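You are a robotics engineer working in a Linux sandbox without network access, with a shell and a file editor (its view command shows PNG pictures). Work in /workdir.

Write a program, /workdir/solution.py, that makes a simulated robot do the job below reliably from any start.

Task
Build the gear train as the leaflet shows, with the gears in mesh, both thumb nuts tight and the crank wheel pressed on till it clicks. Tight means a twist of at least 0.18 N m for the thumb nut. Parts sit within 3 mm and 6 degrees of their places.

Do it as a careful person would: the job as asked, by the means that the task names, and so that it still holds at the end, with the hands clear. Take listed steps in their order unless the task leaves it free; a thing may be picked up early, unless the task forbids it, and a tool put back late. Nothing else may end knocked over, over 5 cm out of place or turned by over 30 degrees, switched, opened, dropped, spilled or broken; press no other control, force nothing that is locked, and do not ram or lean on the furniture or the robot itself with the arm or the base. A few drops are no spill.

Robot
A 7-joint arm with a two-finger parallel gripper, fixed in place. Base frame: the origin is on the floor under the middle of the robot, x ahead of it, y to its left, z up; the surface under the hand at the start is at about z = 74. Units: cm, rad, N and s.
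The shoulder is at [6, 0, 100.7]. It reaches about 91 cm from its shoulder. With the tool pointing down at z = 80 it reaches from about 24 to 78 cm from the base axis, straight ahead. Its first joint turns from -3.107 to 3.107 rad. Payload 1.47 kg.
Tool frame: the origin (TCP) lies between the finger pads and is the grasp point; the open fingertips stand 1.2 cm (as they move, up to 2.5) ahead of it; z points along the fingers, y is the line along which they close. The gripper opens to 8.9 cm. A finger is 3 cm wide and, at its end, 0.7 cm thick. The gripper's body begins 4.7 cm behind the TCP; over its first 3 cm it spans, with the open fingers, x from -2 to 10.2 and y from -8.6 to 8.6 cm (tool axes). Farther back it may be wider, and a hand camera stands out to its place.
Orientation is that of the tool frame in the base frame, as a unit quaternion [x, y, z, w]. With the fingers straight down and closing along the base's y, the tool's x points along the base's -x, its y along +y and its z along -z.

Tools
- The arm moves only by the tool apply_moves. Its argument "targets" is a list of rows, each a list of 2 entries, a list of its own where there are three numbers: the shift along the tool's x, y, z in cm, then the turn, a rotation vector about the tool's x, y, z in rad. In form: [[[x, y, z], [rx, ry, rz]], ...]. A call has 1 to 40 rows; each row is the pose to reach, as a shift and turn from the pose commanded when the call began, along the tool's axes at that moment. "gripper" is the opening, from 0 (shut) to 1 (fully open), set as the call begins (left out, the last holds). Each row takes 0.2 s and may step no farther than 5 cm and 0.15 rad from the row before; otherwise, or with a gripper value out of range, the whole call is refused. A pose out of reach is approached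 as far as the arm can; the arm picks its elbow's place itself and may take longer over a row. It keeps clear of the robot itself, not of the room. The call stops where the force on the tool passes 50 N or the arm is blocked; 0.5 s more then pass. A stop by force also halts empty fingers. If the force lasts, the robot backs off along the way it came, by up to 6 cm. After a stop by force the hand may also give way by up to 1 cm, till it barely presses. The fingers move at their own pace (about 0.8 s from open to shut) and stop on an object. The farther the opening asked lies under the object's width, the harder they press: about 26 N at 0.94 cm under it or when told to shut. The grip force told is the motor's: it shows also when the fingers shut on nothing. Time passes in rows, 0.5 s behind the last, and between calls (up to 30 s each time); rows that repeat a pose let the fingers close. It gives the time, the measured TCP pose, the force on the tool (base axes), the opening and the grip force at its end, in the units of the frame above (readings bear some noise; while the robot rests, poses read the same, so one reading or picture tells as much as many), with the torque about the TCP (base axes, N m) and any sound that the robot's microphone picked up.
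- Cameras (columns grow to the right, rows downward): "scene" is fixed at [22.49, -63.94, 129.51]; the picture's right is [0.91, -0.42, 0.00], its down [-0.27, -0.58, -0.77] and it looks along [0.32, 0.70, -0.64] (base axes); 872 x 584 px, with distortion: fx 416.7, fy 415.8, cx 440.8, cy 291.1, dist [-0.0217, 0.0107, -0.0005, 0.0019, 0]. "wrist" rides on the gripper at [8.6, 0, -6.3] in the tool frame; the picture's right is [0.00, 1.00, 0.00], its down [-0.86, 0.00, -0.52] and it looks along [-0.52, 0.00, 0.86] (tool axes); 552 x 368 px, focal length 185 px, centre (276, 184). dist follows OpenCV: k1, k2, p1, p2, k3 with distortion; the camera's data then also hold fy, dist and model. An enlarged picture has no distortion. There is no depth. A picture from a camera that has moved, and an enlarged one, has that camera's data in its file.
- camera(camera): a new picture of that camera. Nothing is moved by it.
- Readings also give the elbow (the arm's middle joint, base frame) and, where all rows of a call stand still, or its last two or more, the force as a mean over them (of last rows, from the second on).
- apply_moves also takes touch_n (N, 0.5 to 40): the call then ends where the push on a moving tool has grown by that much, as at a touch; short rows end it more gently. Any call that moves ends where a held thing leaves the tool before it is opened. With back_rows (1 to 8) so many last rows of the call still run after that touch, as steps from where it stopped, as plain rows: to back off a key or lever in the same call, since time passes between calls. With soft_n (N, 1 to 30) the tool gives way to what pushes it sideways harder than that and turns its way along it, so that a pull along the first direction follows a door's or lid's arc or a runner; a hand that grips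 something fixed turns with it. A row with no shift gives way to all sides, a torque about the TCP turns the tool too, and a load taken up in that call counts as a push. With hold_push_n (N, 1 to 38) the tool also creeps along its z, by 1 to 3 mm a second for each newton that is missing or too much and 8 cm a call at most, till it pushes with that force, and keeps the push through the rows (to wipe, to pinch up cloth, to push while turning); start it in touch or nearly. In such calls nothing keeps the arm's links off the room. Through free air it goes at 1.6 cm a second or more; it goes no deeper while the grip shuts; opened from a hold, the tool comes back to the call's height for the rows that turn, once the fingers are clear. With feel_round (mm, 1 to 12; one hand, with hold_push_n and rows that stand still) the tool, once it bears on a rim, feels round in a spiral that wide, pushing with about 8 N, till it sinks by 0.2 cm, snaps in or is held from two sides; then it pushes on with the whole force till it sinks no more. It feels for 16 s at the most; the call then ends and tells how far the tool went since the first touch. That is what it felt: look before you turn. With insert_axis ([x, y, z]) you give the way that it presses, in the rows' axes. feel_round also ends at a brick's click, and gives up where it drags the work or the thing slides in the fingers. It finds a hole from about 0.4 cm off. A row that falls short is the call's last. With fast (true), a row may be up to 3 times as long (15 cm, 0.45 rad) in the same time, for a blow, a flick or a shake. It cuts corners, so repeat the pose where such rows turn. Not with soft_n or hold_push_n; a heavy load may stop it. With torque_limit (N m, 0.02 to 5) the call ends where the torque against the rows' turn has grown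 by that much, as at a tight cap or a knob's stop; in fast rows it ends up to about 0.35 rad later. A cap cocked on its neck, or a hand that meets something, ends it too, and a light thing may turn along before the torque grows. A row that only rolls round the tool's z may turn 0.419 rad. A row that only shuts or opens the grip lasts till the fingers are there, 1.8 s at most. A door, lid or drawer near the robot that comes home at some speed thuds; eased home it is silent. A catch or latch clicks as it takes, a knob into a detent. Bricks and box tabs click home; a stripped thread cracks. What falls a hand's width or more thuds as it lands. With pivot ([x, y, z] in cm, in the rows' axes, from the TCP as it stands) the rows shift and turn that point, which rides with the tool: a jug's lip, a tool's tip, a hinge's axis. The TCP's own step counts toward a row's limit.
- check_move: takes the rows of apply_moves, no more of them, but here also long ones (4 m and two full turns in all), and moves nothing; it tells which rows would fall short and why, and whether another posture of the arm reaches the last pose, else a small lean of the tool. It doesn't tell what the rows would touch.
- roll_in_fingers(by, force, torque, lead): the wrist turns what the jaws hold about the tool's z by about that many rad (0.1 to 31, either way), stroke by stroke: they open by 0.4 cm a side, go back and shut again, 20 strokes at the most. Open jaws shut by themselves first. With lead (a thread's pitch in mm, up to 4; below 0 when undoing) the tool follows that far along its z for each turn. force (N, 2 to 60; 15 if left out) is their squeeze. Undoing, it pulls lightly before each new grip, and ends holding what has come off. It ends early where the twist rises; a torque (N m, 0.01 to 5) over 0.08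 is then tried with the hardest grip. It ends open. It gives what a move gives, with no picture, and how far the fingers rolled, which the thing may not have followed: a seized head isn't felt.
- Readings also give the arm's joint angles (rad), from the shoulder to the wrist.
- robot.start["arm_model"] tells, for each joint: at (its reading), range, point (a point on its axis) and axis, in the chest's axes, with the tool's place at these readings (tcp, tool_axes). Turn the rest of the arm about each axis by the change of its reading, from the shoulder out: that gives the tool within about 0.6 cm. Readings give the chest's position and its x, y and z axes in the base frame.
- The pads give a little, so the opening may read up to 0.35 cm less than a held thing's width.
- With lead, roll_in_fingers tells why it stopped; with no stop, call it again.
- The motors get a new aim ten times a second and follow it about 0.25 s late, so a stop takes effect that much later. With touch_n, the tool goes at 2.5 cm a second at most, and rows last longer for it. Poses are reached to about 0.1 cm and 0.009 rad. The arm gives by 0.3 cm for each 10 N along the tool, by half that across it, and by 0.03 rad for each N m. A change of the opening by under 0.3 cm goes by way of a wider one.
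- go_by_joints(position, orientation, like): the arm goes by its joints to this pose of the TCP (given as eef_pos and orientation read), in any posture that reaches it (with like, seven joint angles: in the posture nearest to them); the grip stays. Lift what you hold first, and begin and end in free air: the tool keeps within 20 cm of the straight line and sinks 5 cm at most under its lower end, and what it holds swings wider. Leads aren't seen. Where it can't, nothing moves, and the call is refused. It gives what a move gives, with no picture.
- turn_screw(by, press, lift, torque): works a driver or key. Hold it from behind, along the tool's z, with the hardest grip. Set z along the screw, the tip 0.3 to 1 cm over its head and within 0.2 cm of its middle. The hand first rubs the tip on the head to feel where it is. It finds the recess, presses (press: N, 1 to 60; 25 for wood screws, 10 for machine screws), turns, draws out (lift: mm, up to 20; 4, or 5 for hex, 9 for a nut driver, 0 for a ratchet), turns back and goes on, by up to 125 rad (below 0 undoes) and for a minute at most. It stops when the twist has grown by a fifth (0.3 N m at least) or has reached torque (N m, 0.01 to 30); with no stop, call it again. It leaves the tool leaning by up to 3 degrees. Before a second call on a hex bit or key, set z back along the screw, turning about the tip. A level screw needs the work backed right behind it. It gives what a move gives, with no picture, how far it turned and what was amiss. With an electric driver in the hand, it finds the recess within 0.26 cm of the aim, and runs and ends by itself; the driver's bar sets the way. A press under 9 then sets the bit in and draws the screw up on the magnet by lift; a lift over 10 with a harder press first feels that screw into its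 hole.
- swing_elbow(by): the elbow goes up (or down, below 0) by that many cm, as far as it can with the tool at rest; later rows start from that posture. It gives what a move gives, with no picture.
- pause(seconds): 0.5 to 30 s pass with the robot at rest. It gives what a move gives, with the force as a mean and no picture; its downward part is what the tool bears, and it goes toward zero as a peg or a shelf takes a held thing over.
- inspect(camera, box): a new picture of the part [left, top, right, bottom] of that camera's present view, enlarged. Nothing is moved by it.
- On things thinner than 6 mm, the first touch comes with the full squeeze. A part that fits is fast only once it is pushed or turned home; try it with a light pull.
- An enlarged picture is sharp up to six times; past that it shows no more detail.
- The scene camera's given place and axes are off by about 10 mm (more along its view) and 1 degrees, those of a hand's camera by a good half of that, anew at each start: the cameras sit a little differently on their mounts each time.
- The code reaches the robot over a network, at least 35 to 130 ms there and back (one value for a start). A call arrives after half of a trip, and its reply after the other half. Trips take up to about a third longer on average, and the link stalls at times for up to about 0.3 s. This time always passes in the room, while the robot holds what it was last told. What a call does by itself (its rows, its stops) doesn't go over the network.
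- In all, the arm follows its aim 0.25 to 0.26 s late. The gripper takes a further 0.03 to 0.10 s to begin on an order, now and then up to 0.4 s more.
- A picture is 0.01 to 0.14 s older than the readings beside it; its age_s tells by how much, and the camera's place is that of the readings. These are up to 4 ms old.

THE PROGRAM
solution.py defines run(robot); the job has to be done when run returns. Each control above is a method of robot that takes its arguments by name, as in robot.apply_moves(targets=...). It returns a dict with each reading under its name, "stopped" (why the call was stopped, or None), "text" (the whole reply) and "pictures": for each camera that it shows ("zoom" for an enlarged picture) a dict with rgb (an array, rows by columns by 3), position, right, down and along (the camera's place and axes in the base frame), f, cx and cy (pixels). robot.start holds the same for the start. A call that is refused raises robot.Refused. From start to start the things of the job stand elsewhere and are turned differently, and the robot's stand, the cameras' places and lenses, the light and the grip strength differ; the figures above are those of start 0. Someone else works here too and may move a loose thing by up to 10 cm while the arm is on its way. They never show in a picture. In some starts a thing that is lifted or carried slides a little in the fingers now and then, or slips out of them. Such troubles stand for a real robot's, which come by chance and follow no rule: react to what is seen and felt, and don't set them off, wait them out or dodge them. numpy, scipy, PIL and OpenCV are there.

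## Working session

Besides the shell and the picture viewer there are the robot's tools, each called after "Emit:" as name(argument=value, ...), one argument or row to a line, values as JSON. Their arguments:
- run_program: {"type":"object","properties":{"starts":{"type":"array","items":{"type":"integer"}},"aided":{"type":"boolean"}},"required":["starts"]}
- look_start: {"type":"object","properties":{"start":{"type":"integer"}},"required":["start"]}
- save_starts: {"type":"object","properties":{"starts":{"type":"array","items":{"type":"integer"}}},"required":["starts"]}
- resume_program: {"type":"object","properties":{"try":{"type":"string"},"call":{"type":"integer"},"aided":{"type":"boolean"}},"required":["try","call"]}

Start 0 reads:
t: 0.0
eef_pos: [46.62, 26.04, 99.14]
orientation: [0.0, 1.0, 0.0, 0.0]
force: [-0.3, -0.2, 0.2]
torque: [0.05, 0.0, -0.04]
finger_gap: 8.88
finger_force: 0.0
joint angles: [0.461, 0.028, 0.112, 1.937, -0.003, 1.176, -2.569]
elbow: [10.89, 3.36, 129.66]
chest position: [0.01, -0.01, 100.7]
chest axes: [[1.0, 0.0, 0.0], [0.0, 1.0, 0.0], [0.0, 0.0, 1.0]]
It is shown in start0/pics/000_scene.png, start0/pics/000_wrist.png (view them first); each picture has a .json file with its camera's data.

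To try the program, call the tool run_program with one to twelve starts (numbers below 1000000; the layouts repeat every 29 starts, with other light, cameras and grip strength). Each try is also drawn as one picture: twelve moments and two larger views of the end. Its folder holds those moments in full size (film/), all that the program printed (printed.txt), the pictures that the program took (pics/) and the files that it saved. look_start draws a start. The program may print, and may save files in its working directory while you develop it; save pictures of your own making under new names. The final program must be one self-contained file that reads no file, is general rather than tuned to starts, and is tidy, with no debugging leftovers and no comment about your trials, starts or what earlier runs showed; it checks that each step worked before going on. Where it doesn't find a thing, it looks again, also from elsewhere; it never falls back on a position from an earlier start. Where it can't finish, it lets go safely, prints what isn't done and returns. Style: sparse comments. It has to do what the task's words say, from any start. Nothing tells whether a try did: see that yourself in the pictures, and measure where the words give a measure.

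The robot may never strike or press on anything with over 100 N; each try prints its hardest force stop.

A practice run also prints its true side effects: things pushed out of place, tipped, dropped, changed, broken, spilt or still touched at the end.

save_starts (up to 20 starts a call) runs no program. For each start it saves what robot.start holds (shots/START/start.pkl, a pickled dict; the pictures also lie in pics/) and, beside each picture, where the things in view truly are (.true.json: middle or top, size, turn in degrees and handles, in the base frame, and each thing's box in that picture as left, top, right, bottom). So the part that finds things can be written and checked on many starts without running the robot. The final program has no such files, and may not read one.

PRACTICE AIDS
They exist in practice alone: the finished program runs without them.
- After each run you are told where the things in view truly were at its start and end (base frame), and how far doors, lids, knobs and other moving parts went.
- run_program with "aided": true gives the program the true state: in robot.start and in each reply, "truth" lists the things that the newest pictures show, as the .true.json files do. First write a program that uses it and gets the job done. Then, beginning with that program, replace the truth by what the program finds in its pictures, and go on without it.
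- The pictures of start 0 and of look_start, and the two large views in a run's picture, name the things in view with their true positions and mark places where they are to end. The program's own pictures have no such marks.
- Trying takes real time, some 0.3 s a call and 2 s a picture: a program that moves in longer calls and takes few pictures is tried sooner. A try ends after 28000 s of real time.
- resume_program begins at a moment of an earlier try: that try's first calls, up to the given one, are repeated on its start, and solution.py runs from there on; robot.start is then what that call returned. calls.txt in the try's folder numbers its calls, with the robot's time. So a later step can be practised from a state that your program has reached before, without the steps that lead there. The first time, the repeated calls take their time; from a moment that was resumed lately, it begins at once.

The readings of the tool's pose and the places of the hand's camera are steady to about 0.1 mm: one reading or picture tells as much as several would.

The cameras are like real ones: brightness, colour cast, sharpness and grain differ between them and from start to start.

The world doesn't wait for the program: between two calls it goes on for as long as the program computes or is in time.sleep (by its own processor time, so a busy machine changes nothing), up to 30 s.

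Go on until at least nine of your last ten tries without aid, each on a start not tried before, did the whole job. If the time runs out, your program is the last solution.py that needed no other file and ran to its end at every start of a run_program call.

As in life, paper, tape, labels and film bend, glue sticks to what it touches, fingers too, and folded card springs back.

```bash
cd /workdir; ls -laR . | head -50; cat start0/pics/*.json; nproc; python3 -V; pip list 2>/dev/null
```

```text
.:
total 16
drwxr-xr-x  4 agent agent 4096 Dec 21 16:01 .
drwxr-xr-x 22 root  root  4096 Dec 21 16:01 ..
drwxr-xr-x  2 agent agent 4096 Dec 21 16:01 pics
drwxr-xr-x  3 agent agent 4096 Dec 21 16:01 start0

./pics:
total 8
drwxr-xr-x 2 agent agent 4096 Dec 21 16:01 .
drwxr-xr-x 4 agent agent 4096 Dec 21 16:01 ..

./start0:
total 12
drwxr-xr-x 3 agent agent 4096 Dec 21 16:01 .
drwxr-xr-x 4 agent agent 4096 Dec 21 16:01 ..
drwxr-xr-x 2 agent agent 4096 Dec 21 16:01 pics

./start0/pics:
total 920
drwxr-xr-x 2 agent agent   4096 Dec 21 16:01 .
drwxr-xr-x 3 agent agent   4096 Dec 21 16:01 ..
-rw-r--r-- 1 agent agent    275 Jan  1  1970 000_scene.json
-rw-r--r-- 1 agent agent 657418 Jan  1  1970 000_scene.png
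-rw-r--r-- 1 agent agent    193 Jan  1  1970 000_wrist.json
-rw-r--r-- 1 agent agent 263516 Jan  1  1970 000_wrist.png
{"position": [22.49, -63.94, 129.51], "right": [0.9077, -0.4197, 0.0], "down": [-0.2669, -0.5773, -0.7717], "along": [0.3239, 0.7005, -0.636], "f": 416.7, "cx": 440.8, "cy": 291.1, "fy": 415.8, "dist": [-0.0217, 0.0107, -0.0005, 0.0019, 0], "model": "radial", "age_s": 0.097}{"position": [38.01, 26.03, 105.58], "right": [0.0009, 1.0, 0.0013], "down": [0.8559, -0.0014, 0.5171], "along": [0.5171, 0.0007, -0.8559], "f": 185.3, "cx": 276.0, "cy": 184.0, "age_s": 0.103}2
Python 3.13.15
```

View /workdir/start0/pics/000_scene.png

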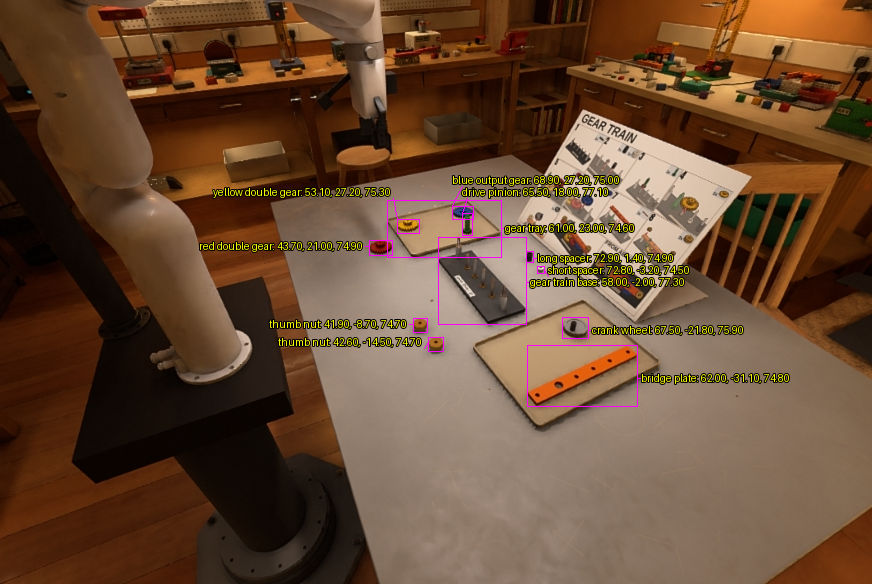

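View /workdir/start0/pics/000_wrist.png

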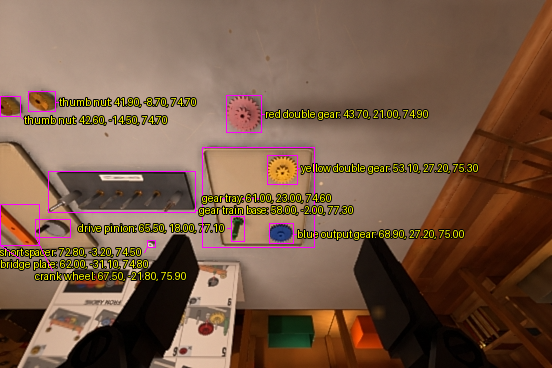

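Emit:
save_starts(
  starts=[0,1,2,3,4,5,6,7,8,9,10,11,12,13,14],
)

```text
shots/0: start.pkl, pics/000_scene.true.json, pics/000_wrist.true.json
shots/1: start.pkl, pics/000_scene.true.json, pics/000_wrist.true.json
shots/2: start.pkl, pics/000_scene.true.json, pics/000_wrist.true.json
shots/3: start.pkl, pics/000_scene.true.json, pics/000_wrist.true.json
shots/4: start.pkl, pics/000_scene.true.json, pics/000_wrist.true.json
shots/5: start.pkl, pics/000_scene.true.json, pics/000_wrist.true.json
shots/6: start.pkl, pics/000_scene.true.json, pics/000_wrist.true.json
shots/7: start.pkl, pics/000_scene.true.json, pics/000_wrist.true.json
shots/8: start.pkl, pics/000_scene.true.json, pics/000_wrist.true.json
shots/9: start.pkl, pics/000_scene.true.json, pics/000_wrist.true.json
shots/10: start.pkl, pics/000_scene.true.json, pics/000_wrist.true.json
shots/11: start.pkl, pics/000_scene.true.json, pics/000_wrist.true.json
shots/12: start.pkl, pics/000_scene.true.json, pics/000_wrist.true.json
shots/13: start.pkl, pics/000_scene.true.json, pics/000_wrist.true.json
shots/14: start.pkl, pics/000_scene.true.json, pics/000_wrist.true.json
```

```bash
cd /workdir; cat > solution.py <<'E'
import numpy as np
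def run(robot):
    print({k:v for k,v in robot.start.items() if k!='pictures'})
    for box in ([510,100,760,330],[540,105,680,215],[620,140,760,250],[510,180,650,290],[580,215,720,325],[430,225,550,330],[360,190,510,270],[500,300,660,420],[400,305,460,360],[510,240,560,285]):
        r=robot.inspect(camera='scene',box=box)
        print(r['text'], r['pictures']['zoom']['rgb'].shape)
E
python3 -c "import cv2,scipy,numpy;print(cv2.__version__,scipy.__version__,numpy.__version__)"; free -g; which gcc cc
```

```text
4.12.0 1.16.1 2.3.5
               total        used        free      shared  buff/cache   available
Mem:               3           0           3           0           0           3
Swap:              0           0           0which: no gcc in (/usr/local/sbin:/usr/local/bin:/usr/sbin:/usr/bin:/sbin:/bin)
which: no cc in (/usr/local/sbin:/usr/local/bin:/usr/sbin:/usr/bin:/sbin:/bin)
```

Emit:
run_program(
  starts=[0],
  aided=true,
)

```text
start 0: the program ran to its end; ended at 2 s after 10 calls; force stops 0; side effects: none; picture: runs/002_start0/film.png
truly, at the start (base frame, cm): short spacer middle [72.8, -3.2, 74.5], turned 105.0 degrees; long spacer middle [72.9, 1.4, 74.9], turned 43.0 degrees; drive pinion middle [65.5, 18.0, 77.1], turned -94.0 degrees; yellow double gear middle [53.1, 27.2, 75.3], turned -88.0 degrees; red double gear middle [43.7, 21.0, 74.9], turned -55.0 degrees; blue output gear middle [68.9, 27.2, 75.0], turned -85.0 degrees; bridge plate middle [62.0, -31.1, 74.8], turned 3.0 degrees; thumb nut middle [42.6, -14.5, 74.7], turned -46.0 degrees; thumb nut middle [41.9, -8.7, 74.7], turned -64.0 degrees; crank wheel middle [67.5, -21.8, 75.9], turned -155.0 degrees; gear tray middle [61.0, 23.0, 74.6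], turned -90.0 degrees; gear train base middle [58.0, -2.0, 77.3], turned -90.0 degrees
truly, at the end (base frame, cm): short spacer middle [72.8, -3.2, 74.5], turned 105.0 degrees; long spacer middle [72.9, 1.4, 74.9], turned 43.0 degrees; drive pinion middle [65.5, 18.0, 77.1], turned -94.0 degrees; yellow double gear middle [53.1, 27.2, 75.3], turned -88.0 degrees; red double gear middle [43.7, 21.0, 74.9], turned -55.0 degrees; blue output gear middle [68.9, 27.2, 75.0], turned -85.0 degrees; bridge plate middle [62.0, -31.1, 74.8], turned 3.0 degrees; thumb nut middle [42.6, -14.5, 74.7], turned -46.0 degrees; thumb nut middle [41.9, -8.7, 74.7], turned -64.0 degrees; crank wheel middle [67.5, -21.8, 75.9], turned -155.0 degrees; gear tray middle [61.0, 23.0, 74.6], turned -90.0 degrees; gear train base middle [58.0, -2.0, 77.3], turned -90.0 degrees
, 5.4, 1.8], 'yaw': -88.0, 'tilt': 0, 'foot_top_z': [74.4, 76.2]}, {'name': 'red double gear', 'centre': [43.7, 21.0, 74.9], 'size': [5.4, 5.4, 1.8], 'yaw': -55.0, 'tilt': 0, 'foot_top_z': [74.0, 75.8]}, {'name': 'blue output gear', 'centre': [68.9, 27.2, 75.0], 'size': [5.4, 5.4, 1.2], 'yaw': -85.0, 'tilt': 0, 'foot_top_z': [74.4, 75.6]}, {'name': 'bridge plate', 'centre': [62.0, -31.1, 74.8], 'size': [21.2, 2.4, 0.8], 'yaw': 3.0, 'tilt': 0, 'foot_top_z': [74.4, 75.2]}, {'name': 'thumb nut', 'centre': [42.6, -14.5, 74.7], 'size': [2.6, 2.6, 1.4], 'yaw': -46.0, 'tilt': 0, 'foot_top_z': [74.0, 75.4]}, {'name': 'thumb nut', 'centre': [41.9, -8.7, 74.7], 'size': [2.6, 2.6, 1.4], 'yaw': -64.0, 'tilt': 0, 'foot_top_z': [74.0, 75.4]}, {'name': 'crank wheel', 'centre': [67.5, -21.8, 75.9], 'size': [4.4, 4.4, 3.0], 'yaw': -155.0, 'tilt': 0, 'foot_top_z': [74.4, 77.4]}, {'name': 'gear tray', 'centre': [61.0, 23.0, 74.6], 'size':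 [19.0, 24.0, 1.2], 'yaw': -90.0, 'tilt': 0, 'foot_top_z': [74.0, 75.2]}, {'name': 'gear train base', 'centre': [58.0, -2.0, 77.3], 'size': [23.0, 8.5, 6.6], 'yaw': -90.0, 'tilt': 0, 'foot_top_z': [74.0, 80.6]}], 'arm_model': {'at': [0.46007, 0.02775, 0.11153, 1.93801, -0.00332, 1.17618, -2.56878], 'range': [[-3.05433, 3.05433], [-2.02458, 2.05949], [-3.05433, 3.05433], [-0.05236, 3.15905], [-3.05433, 3.05433], [-1.65806, 3.10669], [-3.05433, 3.05433]], 'point': [[6.0, 0.0, 0.0], [6.0, 0.0, 0.0], [6.73, 0.36, 29.29], [11.14, 3.2, 29.14], [40.23, 21.92, 23.13], [40.23, 21.92, 23.13], [46.62, 26.04, 13.43]], 'axis': [[0.0, 0.0, 1.0], [-0.4439, 0.8961, 0.0], [0.0248, 0.0123, 0.9996], [-0.5408, 0.8411, 0.0031], [0.7758, 0.5002, -0.3845], [-0.5419, 0.8404, 0.0], [0.0, -0.0001, -1.0]], 'slides': [False, False, False, False, False, False, False], 'tcp': [46.62, 26.04, -1.55], 'tool_axes': [[-1.0, 0.0001, 0.0], [0.0001, 1.0, -0.0001], [0.0, -0.0001, -1.0]]}}
2.51 times; it has an f, cx and cy of its own (583, 872, 3)
5.25 times; it has an f, cx and cy of its own (583, 872, 3)
5.25 times; it has an f, cx and cy of its own (583, 872, 3)
5.27 times; it has an f, cx and cy of its own (583, 872, 3)
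5.27 times; it has an f, cx and cy of its own (583, 872, 3)
5.54 times; it has an f, cx and cy of its own (583, 872, 3)
5.80 times; it has an f, cx and cy of its own (583, 872, 3)
4.82 times; it has an f, cx and cy of its own (583, 872, 3)
10.56 times; it has an f, cx and cy of its own (583, 872, 3)
12.92 times; it has an f, cx and cy of its own (583, 872, 3)
```

```bash
cd /workdir; find runs | head -50; cat runs/002_start0/printed.txt | head -c 3000; cat runs/002_start0/calls.txt; python3 - <<'E'
import json
for s in range(15):
    d=json.load(open(f'shots/{s}/pics/000_scene.true.json'))
    print(s)
    if s==0: print(d)
    for t in (d if isinstance(d,list) else d['things']):
        print('   ',t['name'],t['centre'],t['size'],t['yaw'],t.get('tilt'))
E
```

```text
runs
runs/002_start0
runs/002_start0/film
runs/002_start0/film/01_0s.png
runs/002_start0/film/03_0s.png
runs/002_start0/film/07_2s.png
runs/002_start0/film/06_2s.png
runs/002_start0/film/09_2s.png
runs/002_start0/film/02_0s.png
runs/002_start0/film/00_0s.png
runs/002_start0/film/04_0s.png
runs/002_start0/film/05_0s.png
runs/002_start0/film/10_2s.png
runs/002_start0/film/11_2s.png
runs/002_start0/film/08_2s.png
runs/002_start0/calls.txt
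runs/002_start0/solution.py
runs/002_start0/printed.txt
runs/002_start0/pics
runs/002_start0/pics/007_zoom.json
runs/002_start0/pics/004_zoom.png
runs/002_start0/pics/008_zoom.png
runs/002_start0/pics/000_scene.png
runs/002_start0/pics/003_zoom.json
runs/002_start0/pics/005_zoom.png
runs/002_start0/pics/002_zoom.json
runs/002_start0/pics/000_wrist.json
runs/002_start0/pics/000_scene.json
runs/002_start0/pics/007_zoom.png
runs/002_start0/pics/010_zoom.json
runs/002_start0/pics/008_zoom.json
runs/002_start0/pics/009_zoom.png
runs/002_start0/pics/000_wrist.png
runs/002_start0/pics/001_zoom.png
runs/002_start0/pics/001_zoom.json
runs/002_start0/pics/006_zoom.json
runs/002_start0/pics/006_zoom.png
runs/002_start0/pics/004_zoom.json
runs/002_start0/pics/010_zoom.png
runs/002_start0/pics/003_zoom.png
runs/002_start0/pics/009_zoom.json
runs/002_start0/pics/002_zoom.png
runs/002_start0/pics/005_zoom.json
runs/002_start0/film.png
{'stopped': None, 'text': 't: 0.0\neef_pos: [46.62, 26.04, 99.14]\norientation: [0.0, 1.0, 0.0, 0.0]\nforce: [-0.3, -0.2, 0.2]\ntorque: [0.05, 0.0, -0.04]\nfinger_gap: 8.88\nfinger_force: 0.0\njoint angles: [0.461, 0.028, 0.112, 1.937, -0.003, 1.176, -2.569]\nelbow: [10.89, 3.36, 129.66]\nchest position: [0.01, -0.01, 100.7]\nchest axes: [[1.0, 0.0, 0.0], [0.0, 1.0, 0.0], [0.0, 0.0, 1.0]]', 't': 0.0, 'eef_pos': [46.62, 26.04, 99.14], 'orientation': [0.0, 1.0, 0.0, 0.0], 'force': [-0.3, -0.2, 0.2], 'torque': [0.05, 0.0, -0.04], 'finger_gap': 8.88, 'finger_force': 0.0, 'joint angles': [0.461, 0.028, 0.112, 1.937, -0.003, 1.176, -2.569], 'elbow': [10.89, 3.36, 129.66], 'chest position': [0.01, -0.01, 100.7], 'chest axes': [[1.0, 0.0, 0.0], [0.0, 1.0, 0.0], [0.0, 0.0, 1.0]], 'truth': [{'name': 'short spacer', 'centre': [72.8, -3.2, 74.5], 'size': [1.4, 1.4, 1.0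], 'yaw': 105.0, 'tilt': 0, 'foot_top_z': [74.0, 74.9]}, {'name': 'long spacer', 'centre': [72.9, 1.4, 74.9], 'size': [1.4, 1.4, 1.9], 'yaw': 43.0, 'tilt': 0, 'foot_top_z': [74.0, 75.9]}, {'name': 'drive pinion', 'centre': [65.5, 18.0, 77.1], 'size': [2.4, 2.3, 5.4], 'yaw': -94.0, 'tilt': 0, 'foot_top_z': [74.4, 79.8]}, {'name': 'yellow double gear', 'centre': [53.1, 27.2, 75.3], 'size': [5.4, 5.4, 1.8], 'yaw': -88.0, 'tilt': 0, 'foot_top_z': [74.4, 76.2]}, {'name': 'red double gear', 'centre': [43.7, 21.0, 74.9], 'size': [5.4, 5.4, 1.8], 'yaw': -55.0, 'tilt': 0, 'foot_top_z': [74.0, 75.8]}, {'name': 'blue output gear', 'centre': [68.9, 27.2, 75.0], 'size': [5.4, 5.4, 1.2], 'yaw': -85.0, 'tilt': 0, 'foot_top_z': [74.4, 75.6]}, {'name': 'bridge plate', 'centre': [62.0, -31.1, 74.8], 'size': [21.2, 2.4, 0.8], 'yaw': 3.0, 'tilt': 0, 'foot_top_z': [74.4, 75.2]}, {'name': 'thumb nut', 'centre': [42.6, -14.5, 74.7], 'size': [2.6, 2.6, 1.4], 'yaw': -46.0, 'tilt': 0, 'foot_top_z': [74.0, 75.4]}, {'name': 'thumb nut', 'centre': [41.9, -8.7, 74.7], 'size': [2.6, 2.6, 1.4], 'yaw': -64.0, 'tilt': 0, 'foot_top_z': [74.0, 75.4]}, {'name': 'crank wheel', 'centre': [67.5, -21.8, 75.9], 'size': [4.4, 4.4, 3.0], 'yaw': -155.0, 'tilt': 0, 'foot_top_z': [74.4, 77.4]}, {'name': 'gear tray', 'centre': [61.0, 23.0, 74.6], 'size': [19.0, 24.0, 1.2], 'yaw': -90.0, 'tilt': 0, 'foot_top_z': [74.0, 75.2]}, {'name': 'gear train base', 'centre': [58.0, -2.0, 77.3], 'size': [23.0, 8.5, 6.6], 'yaw': -90.0, 'tilt': 0, 'foot_top_z': [74.0, 80.6]}], 'arm_model': {'at': [0.46007, 0.02775, 0.11153, 1.93801, -0.00332, 1.17618, -2.56878], 'range': [[-3.05433, 3.05433], [-2.02458, 2.05949], [-3.05433, 3.05433], [-0.05236, 3.15905], [-3.05433, 3.05433], [-1.65806, 3.10669], [-3.05433, 3.05433]], 'point': [[6.0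, 0.0, 0.0], [6.0, 0.0, 0.0], [6.73, 0.36, 29.29], [11.14, 3.2, 29.14], [40.23, 21.92, 23.13], [40.23, 21.92, 23.13], [46.62, 26.04, 13.43]], 'axis': [[0.0, 0.0, 1.0], [-0.4439, 0.8961, 0.0], [0.0248, 0.0123, 0.9996], [-0.5408, 0.8411, 0.0031], [0.7758, 0.5002, -0.3845], [-0.5419, 0.8404, 0.0], [0.0, -0.0001, -1.0]], 'slides': [F1 0.2 s inspect
2 0.3 s inspect
3 0.5 s inspect
4 0.7 s inspect
5 0.8 s inspect
6 1.0 s inspect
7 1.1 s inspect
8 1.3 s inspect
9 1.4 s inspect
10 1.6 s inspect
0
{'time_s': 0.0, 'things': [{'name': 'short spacer', 'centre': [72.8, -3.2, 74.5], 'size': [1.4, 1.4, 1.0], 'yaw': 105.0, 'tilt': 0, 'foot_top_z': [74.0, 74.9], 'box': [537, 266, 544, 273]}, {'name': 'long spacer', 'centre': [72.9, 1.4, 74.9], 'size': [1.4, 1.4, 1.9], 'yaw': 43.0, 'tilt': 0, 'foot_top_z': [74.0, 75.9], 'box': [526, 251, 533, 262]}, {'name': 'drive pinion', 'centre': [65.5, 18.0, 77.1], 'size': [2.4, 2.3, 5.4], 'yaw': -94.0, 'tilt': 0, 'foot_top_z': [74.4, 79.8], 'box': [462, 213, 472, 235]}, {'name': 'yellow double gear', 'centre': [53.1, 27.2, 75.3], 'size': [5.4, 5.4, 1.8], 'yaw': -88.0, 'tilt': 0, 'foot_top_z': [74.4, 76.2], 'box': [397, 219, 419, 233]}, {'name': 'red double gear', 'centre': [43.7, 21.0, 74.9], 'size': [5.4, 5.4, 1.8], 'yaw': -55.0, 'tilt': 0, 'foot_top_z': [74.0, 75.8], 'box': [369, 240, 392, 255]}, {'name': 'blue output gear', 'centre': [68.9, 27.2, 75.0], 'size': [5.4, 5.4, 1.2], 'yaw': -85.0, 'tilt': 0, 'foot_top_z': [74.4, 75.6], 'box': [452, 206, 473, 219]}, {'name': 'bridge plate', 'centre': [62.0, -31.1, 74.8], 'size': [21.2, 2.4, 0.8], 'yaw': 3.0, 'tilt': 0, 'foot_top_z': [74.4, 75.2], 'box': [527, 345, 637, 406]}, {'name': 'thumb nut', 'centre': [42.6, -14.5, 74.7], 'size': [2.6, 2.6, 1.4], 'yaw': -46.0, 'tilt': 0, 'foot_top_z': [74.0, 75.4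], 'box': [428, 337, 443, 351]}, {'name': 'thumb nut', 'centre': [41.9, -8.7, 74.7], 'size': [2.6, 2.6, 1.4], 'yaw': -64.0, 'tilt': 0, 'foot_top_z': [74.0, 75.4], 'box': [413, 318, 427, 332]}, {'name': 'crank wheel', 'centre': [67.5, -21.8, 75.9], 'size': [4.4, 4.4, 3.0], 'yaw': -155.0, 'tilt': 0, 'foot_top_z': [74.4, 77.4], 'box': [562, 317, 588, 338]}, {'name': 'gear tray', 'centre': [61.0, 23.0, 74.6], 'size': [19.0, 24.0, 1.2], 'yaw': -90.0, 'tilt': 0, 'foot_top_z': [74.0, 75.2], 'box': [387, 200, 501, 257]}, {'name': 'gear train base', 'centre': [58.0, -2.0, 77.3], 'size': [23.0, 8.5, 6.6], 'yaw': -90.0, 'tilt': 0, 'foot_top_z': [74.0, 80.6], 'box': [438, 237, 526, 324]}]}
    short spacer [72.8, -3.2, 74.5] [1.4, 1.4, 1.0] 105.0 0
    long spacer [72.9, 1.4, 74.9] [1.4, 1.4, 1.9] 43.0 0
    drive pinion [65.5, 18.0, 77.1] [2.4, 2.3, 5.4] -94.0 0
    yellow double gear [53.1, 27.2, 75.3] [5.4, 5.4, 1.8] -88.0 0
    red double gear [43.7, 21.0, 74.9] [5.4, 5.4, 1.8] -55.0 0
    blue output gear [68.9, 27.2, 75.0] [5.4, 5.4, 1.2] -85.0 0
    bridge plate [62.0, -31.1, 74.8] [21.2, 2.4, 0.8] 3.0 0
    thumb nut [42.6, -14.5, 74.7] [2.6, 2.6, 1.4] -46.0 0
    thumb nut [41.9, -8.7, 74.7] [2.6, 2.6, 1.4] -64.0 0
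    crank wheel [67.5, -21.8, 75.9] [4.4, 4.4, 3.0] -155.0 0
    gear tray [61.0, 23.0, 74.6] [19.0, 24.0, 1.2] -90.0 0
    gear train base [58.0, -2.0, 77.3] [23.0, 8.5, 6.6] -90.0 0
1
    short spacer [46.8, 9.5, 74.5] [1.4, 1.4, 1.0] 74.0 0
    long spacer [42.5, -11.1, 74.9] [1.4, 1.4, 1.9] -125.0 0
    drive pinion [75.5, -10.7, 76.7] [2.4, 2.3, 5.4] -176.0 0
    yellow double gear [53.1, 17.2, 75.3] [5.4, 5.4, 1.8] -88.0 0
    red double gear [38.9, 7.9, 74.9] [5.4, 5.4, 1.8] 173.0 0
    blue output gear [68.9, 17.2, 75.0] [5.4, 5.4, 1.2] -85.0 0
    bridge plate [62.0, -42.0, 74.8] [21.2, 2.4, 0.8] -1.0 0
    thumb nut [46.1, -3.2, 74.7] [2.6, 2.6, 1.4] 105.0 0
    thumb nut [72.2, -2.7, 74.7] [2.6, 2.6, 1.4] 154.0 0
    crank wheel [74.6, -18.5, 75.5] [4.4, 4.4, 3.0] -45.0 0
    gear train base [58.0, -12.0, 77.3] [23.0, 8.5, 6.6] -90.0 0
    fittings tray [62.0, -37.0, 74.6] [19.0, 26.0, 1.2] -90.0 0
    gear tray [61.0, 13.0, 74.6] [19.0, 24.0, 1.2] -90.0 0
2
    short spacer [72.9, -1.3, 74.5] [1.4, 1.4, 1.0] 150.0 0
    long spacer [36.8, 6.4, 74.9] [1.4, 1.4, 1.9] -139.0 0
    drive pinion [40.9, 5.6, 76.7] [2.4, 2.3, 5.4] -132.0 0
    yellow double gear [53.1, 22.2, 75.3] [5.4, 5.4, 1.8] -88.0 0
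    red double gear [42.1, 20.0, 74.9] [5.4, 5.4, 1.8] -143.0 0
    blue output gear [68.9, 22.2, 75.0] [5.4, 5.4, 1.2] -85.0 0
    bridge plate [54.7, -37.3, 74.8] [21.2, 2.4, 0.8] 1.0 0
    thumb nut [73.5, -6.7, 74.7] [2.6, 2.6, 1.4] -131.0 0
    thumb nut [71.5, 3.3, 74.7] [2.6, 2.6, 1.4] -49.0 0
    crank wheel [73.9, -18.3, 75.5] [4.4, 4.4, 3.0] 171.0 0
    fittings tray [54.6, -32.3, 74.6] [19.0, 26.0, 1.2] -89.0 0
3
    short spacer [40.5, 12.3, 74.5] [1.4, 1.4, 1.0] -125.0 0
    long spacer [70.8, -15.7, 74.9] [1.4, 1.4, 1.9] -60.0 0
    drive pinion [72.1, -10.4, 76.7] [2.4, 2.3, 5.4] -89.0 0
    yellow double gear [53.1, 17.2, 75.3] [5.4, 5.4, 1.8] -88.0 0
    red double gear [73.7, 0.1, 74.9] [5.4, 5.4, 1.8] 153.0 0
    blue output gear [68.9, 17.2, 75.0] [5.4, 5.4, 1.2] -85.0 0
    bridge plate [63.3, -40.7, 74.8] [21.2, 2.4, 0.8] 4.0 0
    thumb nut [73.3, -21.7, 74.7] [2.6, 2.6, 1.4] -111.0 0
    thumb nut [40.9, -12.0, 74.7] [2.6, 2.6, 1.4] 1.0 0
    crank wheel [68.5, -31.3, 75.9] [4.4, 4.4, 3.0] -154.0 0
    gear train base [58.0, -12.0, 77.3] [23.0, 8.5, 6.6] -90.0 0
    gear tray [61.0, 13.0, 74.6] [19.0, 24.0, 1.2] -90.0 0
4
    short spacer [45.7, 30.0, 74.5] [1.4, 1.4, 1.0] 36.0 0
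    long spacer [48.9, 3.4, 74.9] [1.4, 1.4, 1.9] -77.0 0
    drive pinion [73.3, 8.3, 76.7] [2.4, 2.3, 5.4] -168.0 0
    yellow double gear [40.1, 33.6, 74.9] [5.4, 5.4, 1.8] -173.0 0
    red double gear [61.0, 37.2, 75.3] [5.4, 5.4, 1.8] -90.0 0
    blue output gear [68.9, 37.2, 75.0] [5.4, 5.4, 1.2] -85.0 0
    bridge plate [61.1, -21.7, 74.8] [21.2, 2.4, 0.8] -7.0 0
    thumb nut [40.4, 10.4, 74.7] [2.6, 2.6, 1.4] -96.0 0
    thumb nut [69.4, 19.1, 74.7] [2.6, 2.6, 1.4] 85.0 0
    crank wheel [68.1, -13.5, 75.9] [4.4, 4.4, 3.0] -165.0 0
    gear train base [58.0, 8.0, 77.3] [23.0, 8.5, 6.6] -90.0 0
    fittings tray [61.7, -16.8, 74.6] [19.0, 26.0, 1.2] -97.0 0
5
    short spacer [76.6, 10.6, 74.5] [1.4, 1.4, 1.0] -129.0 0
    long spacer [43.8, 40.5, 74.9] [1.4, 1.4, 1.9] -158.0 0
    drive pinion [42.9, 6.6, 76.7] [2.4, 2.3, 5.4] 2.0 0
    yellow double gear [53.1, 37.2, 75.3] [5.4, 5.4, 1.8] -88.0 0
    red double gear [73.1, 18.3, 74.9] [5.4, 5.4, 1.8] -53.0 0
    blue output gear [68.9, 37.2, 75.0] [5.4, 5.4, 1.2] -85.0 0
    bridge plate [63.6, -21.2, 74.8] [21.2, 2.4, 0.8] 6.0 0
    thumb nut [44.3, -0.5, 74.7] [2.6, 2.6, 1.4] 101.0 0
    thumb nut [73.7, 5.6, 74.7] [2.6, 2.6, 1.4] 5.0 0
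    crank wheel [68.5, -11.6, 75.9] [4.4, 4.4, 3.0] -152.0 0
    gear train base [58.0, 8.0, 77.3] [23.0, 8.5, 6.6] -90.0 0
    fittings tray [63.0, -16.3, 74.6] [19.0, 26.0, 1.2] -83.0 0
6
    short spacer [74.1, -13.1, 74.5] [1.4, 1.4, 1.0] -166.0 0
    long spacer [38.0, 12.8, 74.9] [1.4, 1.4, 1.9] 4.0 0
    drive pinion [65.5, 13.0, 77.1] [2.4, 2.3, 5.4] -94.0 0
    yellow double gear [53.1, 22.2, 75.3] [5.4, 5.4, 1.8] -88.0 0
    red double gear [72.8, 2.6, 74.9] [5.4, 5.4, 1.8] 173.0 0
    blue output gear [42.0, 18.4, 74.6] [5.4, 5.4, 1.2] -179.0 0
    bridge plate [60.9, -35.4, 74.8] [21.2, 2.4, 0.8] -3.0 0
    thumb nut [43.2, -11.1, 74.7] [2.6, 2.6, 1.4] -61.0 0
    thumb nut [71.9, -4.6, 74.7] [2.6, 2.6, 1.4] -69.0 0
    crank wheel [67.4, -26.7, 75.9] [4.4, 4.4, 3.0] -161.0 0
    fittings tray [61.2, -30.4, 74.6] [19.0, 26.0, 1.2] -93.0 0
    gear train base [58.0, -7.0, 77.3] [23.0, 8.5, 6.6] -90.0 0
7
    short spacer [52.0, 12.8, 74.5] [1.4, 1.4, 1.0] -100.0 0
    long spacer [45.8, 7.4, 74.9] [1.4, 1.4, 1.9] -34.0 0
    drive pinion [76.5, -6.4, 76.7] [2.4, 2.3, 5.4] -165.0 0
    yellow double gear [38.8, 13.8, 74.9] [5.4, 5.4, 1.8] -35.0 0
    red double gear [61.0, 27.2, 75.3] [5.4, 5.4, 1.8] -90.0 0
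    blue output gear [68.9, 27.2, 75.0] [5.4, 5.4, 1.2] -85.0 0
    bridge plate [66.1, -44.7, 74.4] [21.2, 2.4, 0.8] 160.0 0
    thumb nut [38.3, -5.4, 74.7] [2.6, 2.6, 1.4] 140.0 0
    thumb nut [42.1, 2.8, 74.7] [2.6, 2.6, 1.4] -31.0 0
    crank wheel [74.2, -12.5, 75.5] [4.4, 4.4, 3.0] 128.0 0
    gear tray [61.0, 23.0, 74.6] [19.0, 24.0, 1.2] -90.0 0
8
    short spacer [38.5, 15.4, 74.5] [1.4, 1.4, 1.0] 161.0 0
    long spacer [70.9, 5.1, 74.9] [1.4, 1.4, 1.9] -142.0 0
    drive pinion [77.2, 12.9, 76.7] [2.4, 2.3, 5.4] -75.0 0
    yellow double gear [44.0, 14.4, 74.9] [5.4, 5.4, 1.8] 83.0 0
    red double gear [41.1, 27.2, 74.9] [5.4, 5.4, 1.8] 6.0 0
    blue output gear [68.9, 27.2, 75.0] [5.4, 5.4, 1.2] -85.0 0
    bridge plate [61.1, -32.1, 74.8] [21.2, 2.4, 0.8] -7.0 0
    thumb nut [75.6, -13.3, 74.7] [2.6, 2.6, 1.4] -94.0 0
    thumb nut [59.8, -22.9, 75.1] [2.6, 2.6, 1.4] -100.0 0
    crank wheel [68.0, -23.8, 75.9] [4.4, 4.4, 3.0] -165.0 0
    gear tray [61.0, 23.0, 74.6] [19.0, 24.0, 1.2] -90.0 0
9
    short spacer [46.4, 1.5, 74.5] [1.4, 1.4, 1.0] -145.0 0
    long spacer [45.9, -3.4, 74.9] [1.4, 1.4, 1.9] 162.0 0
    drive pinion [51.6, 7.3, 76.7] [2.4, 2.3, 5.4] 17.0 0
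    yellow double gear [46.4, 26.2, 74.9] [5.4, 5.4, 1.8] -3.0 0
    red double gear [49.2, 16.1, 74.9] [5.4, 5.4, 1.8] 17.0 0
    blue output gear [73.9, 27.2, 75.0] [5.4, 5.4, 1.2] -85.0 0
    bridge plate [67.0, -32.0, 74.8] [21.2, 2.4, 0.8] -1.0 0
    thumb nut [80.7, -10.2, 74.7] [2.6, 2.6, 1.4] 130.0 0
    thumb nut [47.7, -15.4, 74.7] [2.6, 2.6, 1.4] 166.0 0
    crank wheel [78.4, 1.3, 75.5] [4.4, 4.4, 3.0] -107.0 0
    gear train base [63.0, -2.0, 77.3] [23.0, 8.5, 6.6] -90.0 0
    gear tray [66.0, 23.0, 74.6] [19.0, 24.0, 1.2] -90.0 0
10
    short spacer [41.2, 11.3, 74.5] [1.4, 1.4, 1.0] -116.0 0
    long spacer [47.1, 8.3, 74.9] [1.4, 1.4, 1.9] 1.0 0
    drive pinion [71.5, 5.4, 76.7] [2.4, 2.3, 5.4] -61.0 0
    yellow double gear [42.5, 26.0, 74.9] [5.4, 5.4, 1.8] -173.0 0
    red double gear [61.0, 37.2, 75.3] [5.4, 5.4, 1.8] -90.0 0
    blue output gear [68.9, 37.2, 75.0] [5.4, 5.4, 1.2] -85.0 0
    bridge plate [62.0, -22.0, 74.8] [21.2, 2.4, 0.8] -1.0 0
    thumb nut [53.5, -13.0, 75.1] [2.6, 2.6, 1.4] -93.0 0
    thumb nut [69.8, -5.7, 74.7] [2.6, 2.6, 1.4] 25.0 0
    crank wheel [42.9, -4.6, 75.5] [4.4, 4.4, 3.0] -26.0 0
    gear tray [61.0, 33.0, 74.6] [19.0, 24.0, 1.2] -90.0 0
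    gear train base [58.0, 8.0, 77.3] [23.0, 8.5, 6.6] -90.0 0
11
    short spacer [77.0, 9.8, 74.5] [1.4, 1.4, 1.0] 39.0 0
    long spacer [42.3, 11.7, 74.9] [1.4, 1.4, 1.9] -155.0 0
    drive pinion [43.7, 23.2, 76.7] [2.4, 2.3, 5.4] -31.0 0
    yellow double gear [42.7, 31.3, 74.9] [5.4, 5.4, 1.8] -162.0 0
    red double gear [42.0, 42.5, 74.9] [5.4, 5.4, 1.8] 16.0 0
    blue output gear [73.3, 18.9, 74.6] [5.4, 5.4, 1.2] 51.0 0
    bridge plate [62.0, -22.0, 74.8] [21.2, 2.4, 0.8] -1.0 0
    thumb nut [43.4, 6.9, 74.7] [2.6, 2.6, 1.4] 119.0 0
    thumb nut [41.9, 17.2, 74.7] [2.6, 2.6, 1.4] -5.0 0
    crank wheel [71.4, -1.5, 75.5] [4.4, 4.4, 3.0] -126.0 0
    gear train base [58.0, 8.0, 77.3] [23.0, 8.5, 6.6] -90.0 0
    fittings tray [62.0, -17.0, 74.6] [19.0, 26.0, 1.2] -90.0 0
12
    short spacer [44.7, 35.9, 74.5] [1.4, 1.4, 1.0] 75.0 0
    long spacer [66.4, 22.3, 74.9] [1.4, 1.4, 1.9] -78.0 0
    drive pinion [74.8, 4.9, 76.7] [2.4, 2.3, 5.4] 93.0 0
    yellow double gear [40.5, 18.7, 74.9] [5.4, 5.4, 1.8] 136.0 0
    red double gear [44.3, 27.4, 74.9] [5.4, 5.4, 1.8] 93.0 0
    blue output gear [68.9, 37.2, 75.0] [5.4, 5.4, 1.2] -85.0 0
    bridge plate [62.7, -22.2, 74.8] [21.2, 2.4, 0.8] 3.0 0
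    thumb nut [40.0, 2.3, 74.7] [2.6, 2.6, 1.4] 97.0 0
    thumb nut [47.9, 5.0, 74.7] [2.6, 2.6, 1.4] 149.0 0
    crank wheel [68.2, -12.9, 75.9] [4.4, 4.4, 3.0] -155.0 0
    gear tray [61.0, 33.0, 74.6] [19.0, 24.0, 1.2] -90.0 0
13
    short spacer [71.7, 1.5, 74.5] [1.4, 1.4, 1.0] 179.0 0
    long spacer [37.6, 6.7, 74.9] [1.4, 1.4, 1.9] -132.0 0
    drive pinion [71.7, -17.2, 76.7] [2.4, 2.3, 5.4] 99.0 0
    yellow double gear [53.1, 17.2, 75.3] [5.4, 5.4, 1.8] -88.0 0
    red double gear [61.0, 17.2, 75.3] [5.4, 5.4, 1.8] -90.0 0
    blue output gear [68.9, 17.2, 75.0] [5.4, 5.4, 1.2] -85.0 0
    bridge plate [60.8, -42.1, 74.8] [21.2, 2.4, 0.8] -1.0 0
    thumb nut [75.9, -2.2, 74.7] [2.6, 2.6, 1.4] -126.0 0
    thumb nut [76.8, -10.1, 74.7] [2.6, 2.6, 1.4] -14.0 0
    crank wheel [66.8, -33.1, 75.9] [4.4, 4.4, 3.0] -159.0 0
    fittings tray [60.8, -37.1, 74.6] [19.0, 26.0, 1.2] -90.0 0
    gear train base [58.0, -12.0, 77.3] [23.0, 8.5, 6.6] -90.0 0
14
    short spacer [39.9, -4.3, 74.5] [1.4, 1.4, 1.0] 44.0 0
    long spacer [42.7, 4.7, 74.9] [1.4, 1.4, 1.9] -163.0 0
    drive pinion [76.6, 10.6, 76.7] [2.4, 2.3, 5.4] -159.0 0
    yellow double gear [43.8, 15.2, 74.9] [5.4, 5.4, 1.8] -53.0 0
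    red double gear [42.9, 23.8, 74.9] [5.4, 5.4, 1.8] -96.0 0
    blue output gear [68.9, 27.2, 75.0] [5.4, 5.4, 1.2] -85.0 0
    bridge plate [62.0, -32.0, 74.8] [21.2, 2.4, 0.8] -1.0 0
    thumb nut [74.2, -11.5, 74.7] [2.6, 2.6, 1.4] 64.0 0
    thumb nut [39.8, -15.3, 74.7] [2.6, 2.6, 1.4] -28.0 0
    crank wheel [68.0, -23.0, 75.9] [4.4, 4.4, 3.0] -158.0 0
    gear tray [61.0, 23.0, 74.6] [19.0, 24.0, 1.2] -90.0 0
```

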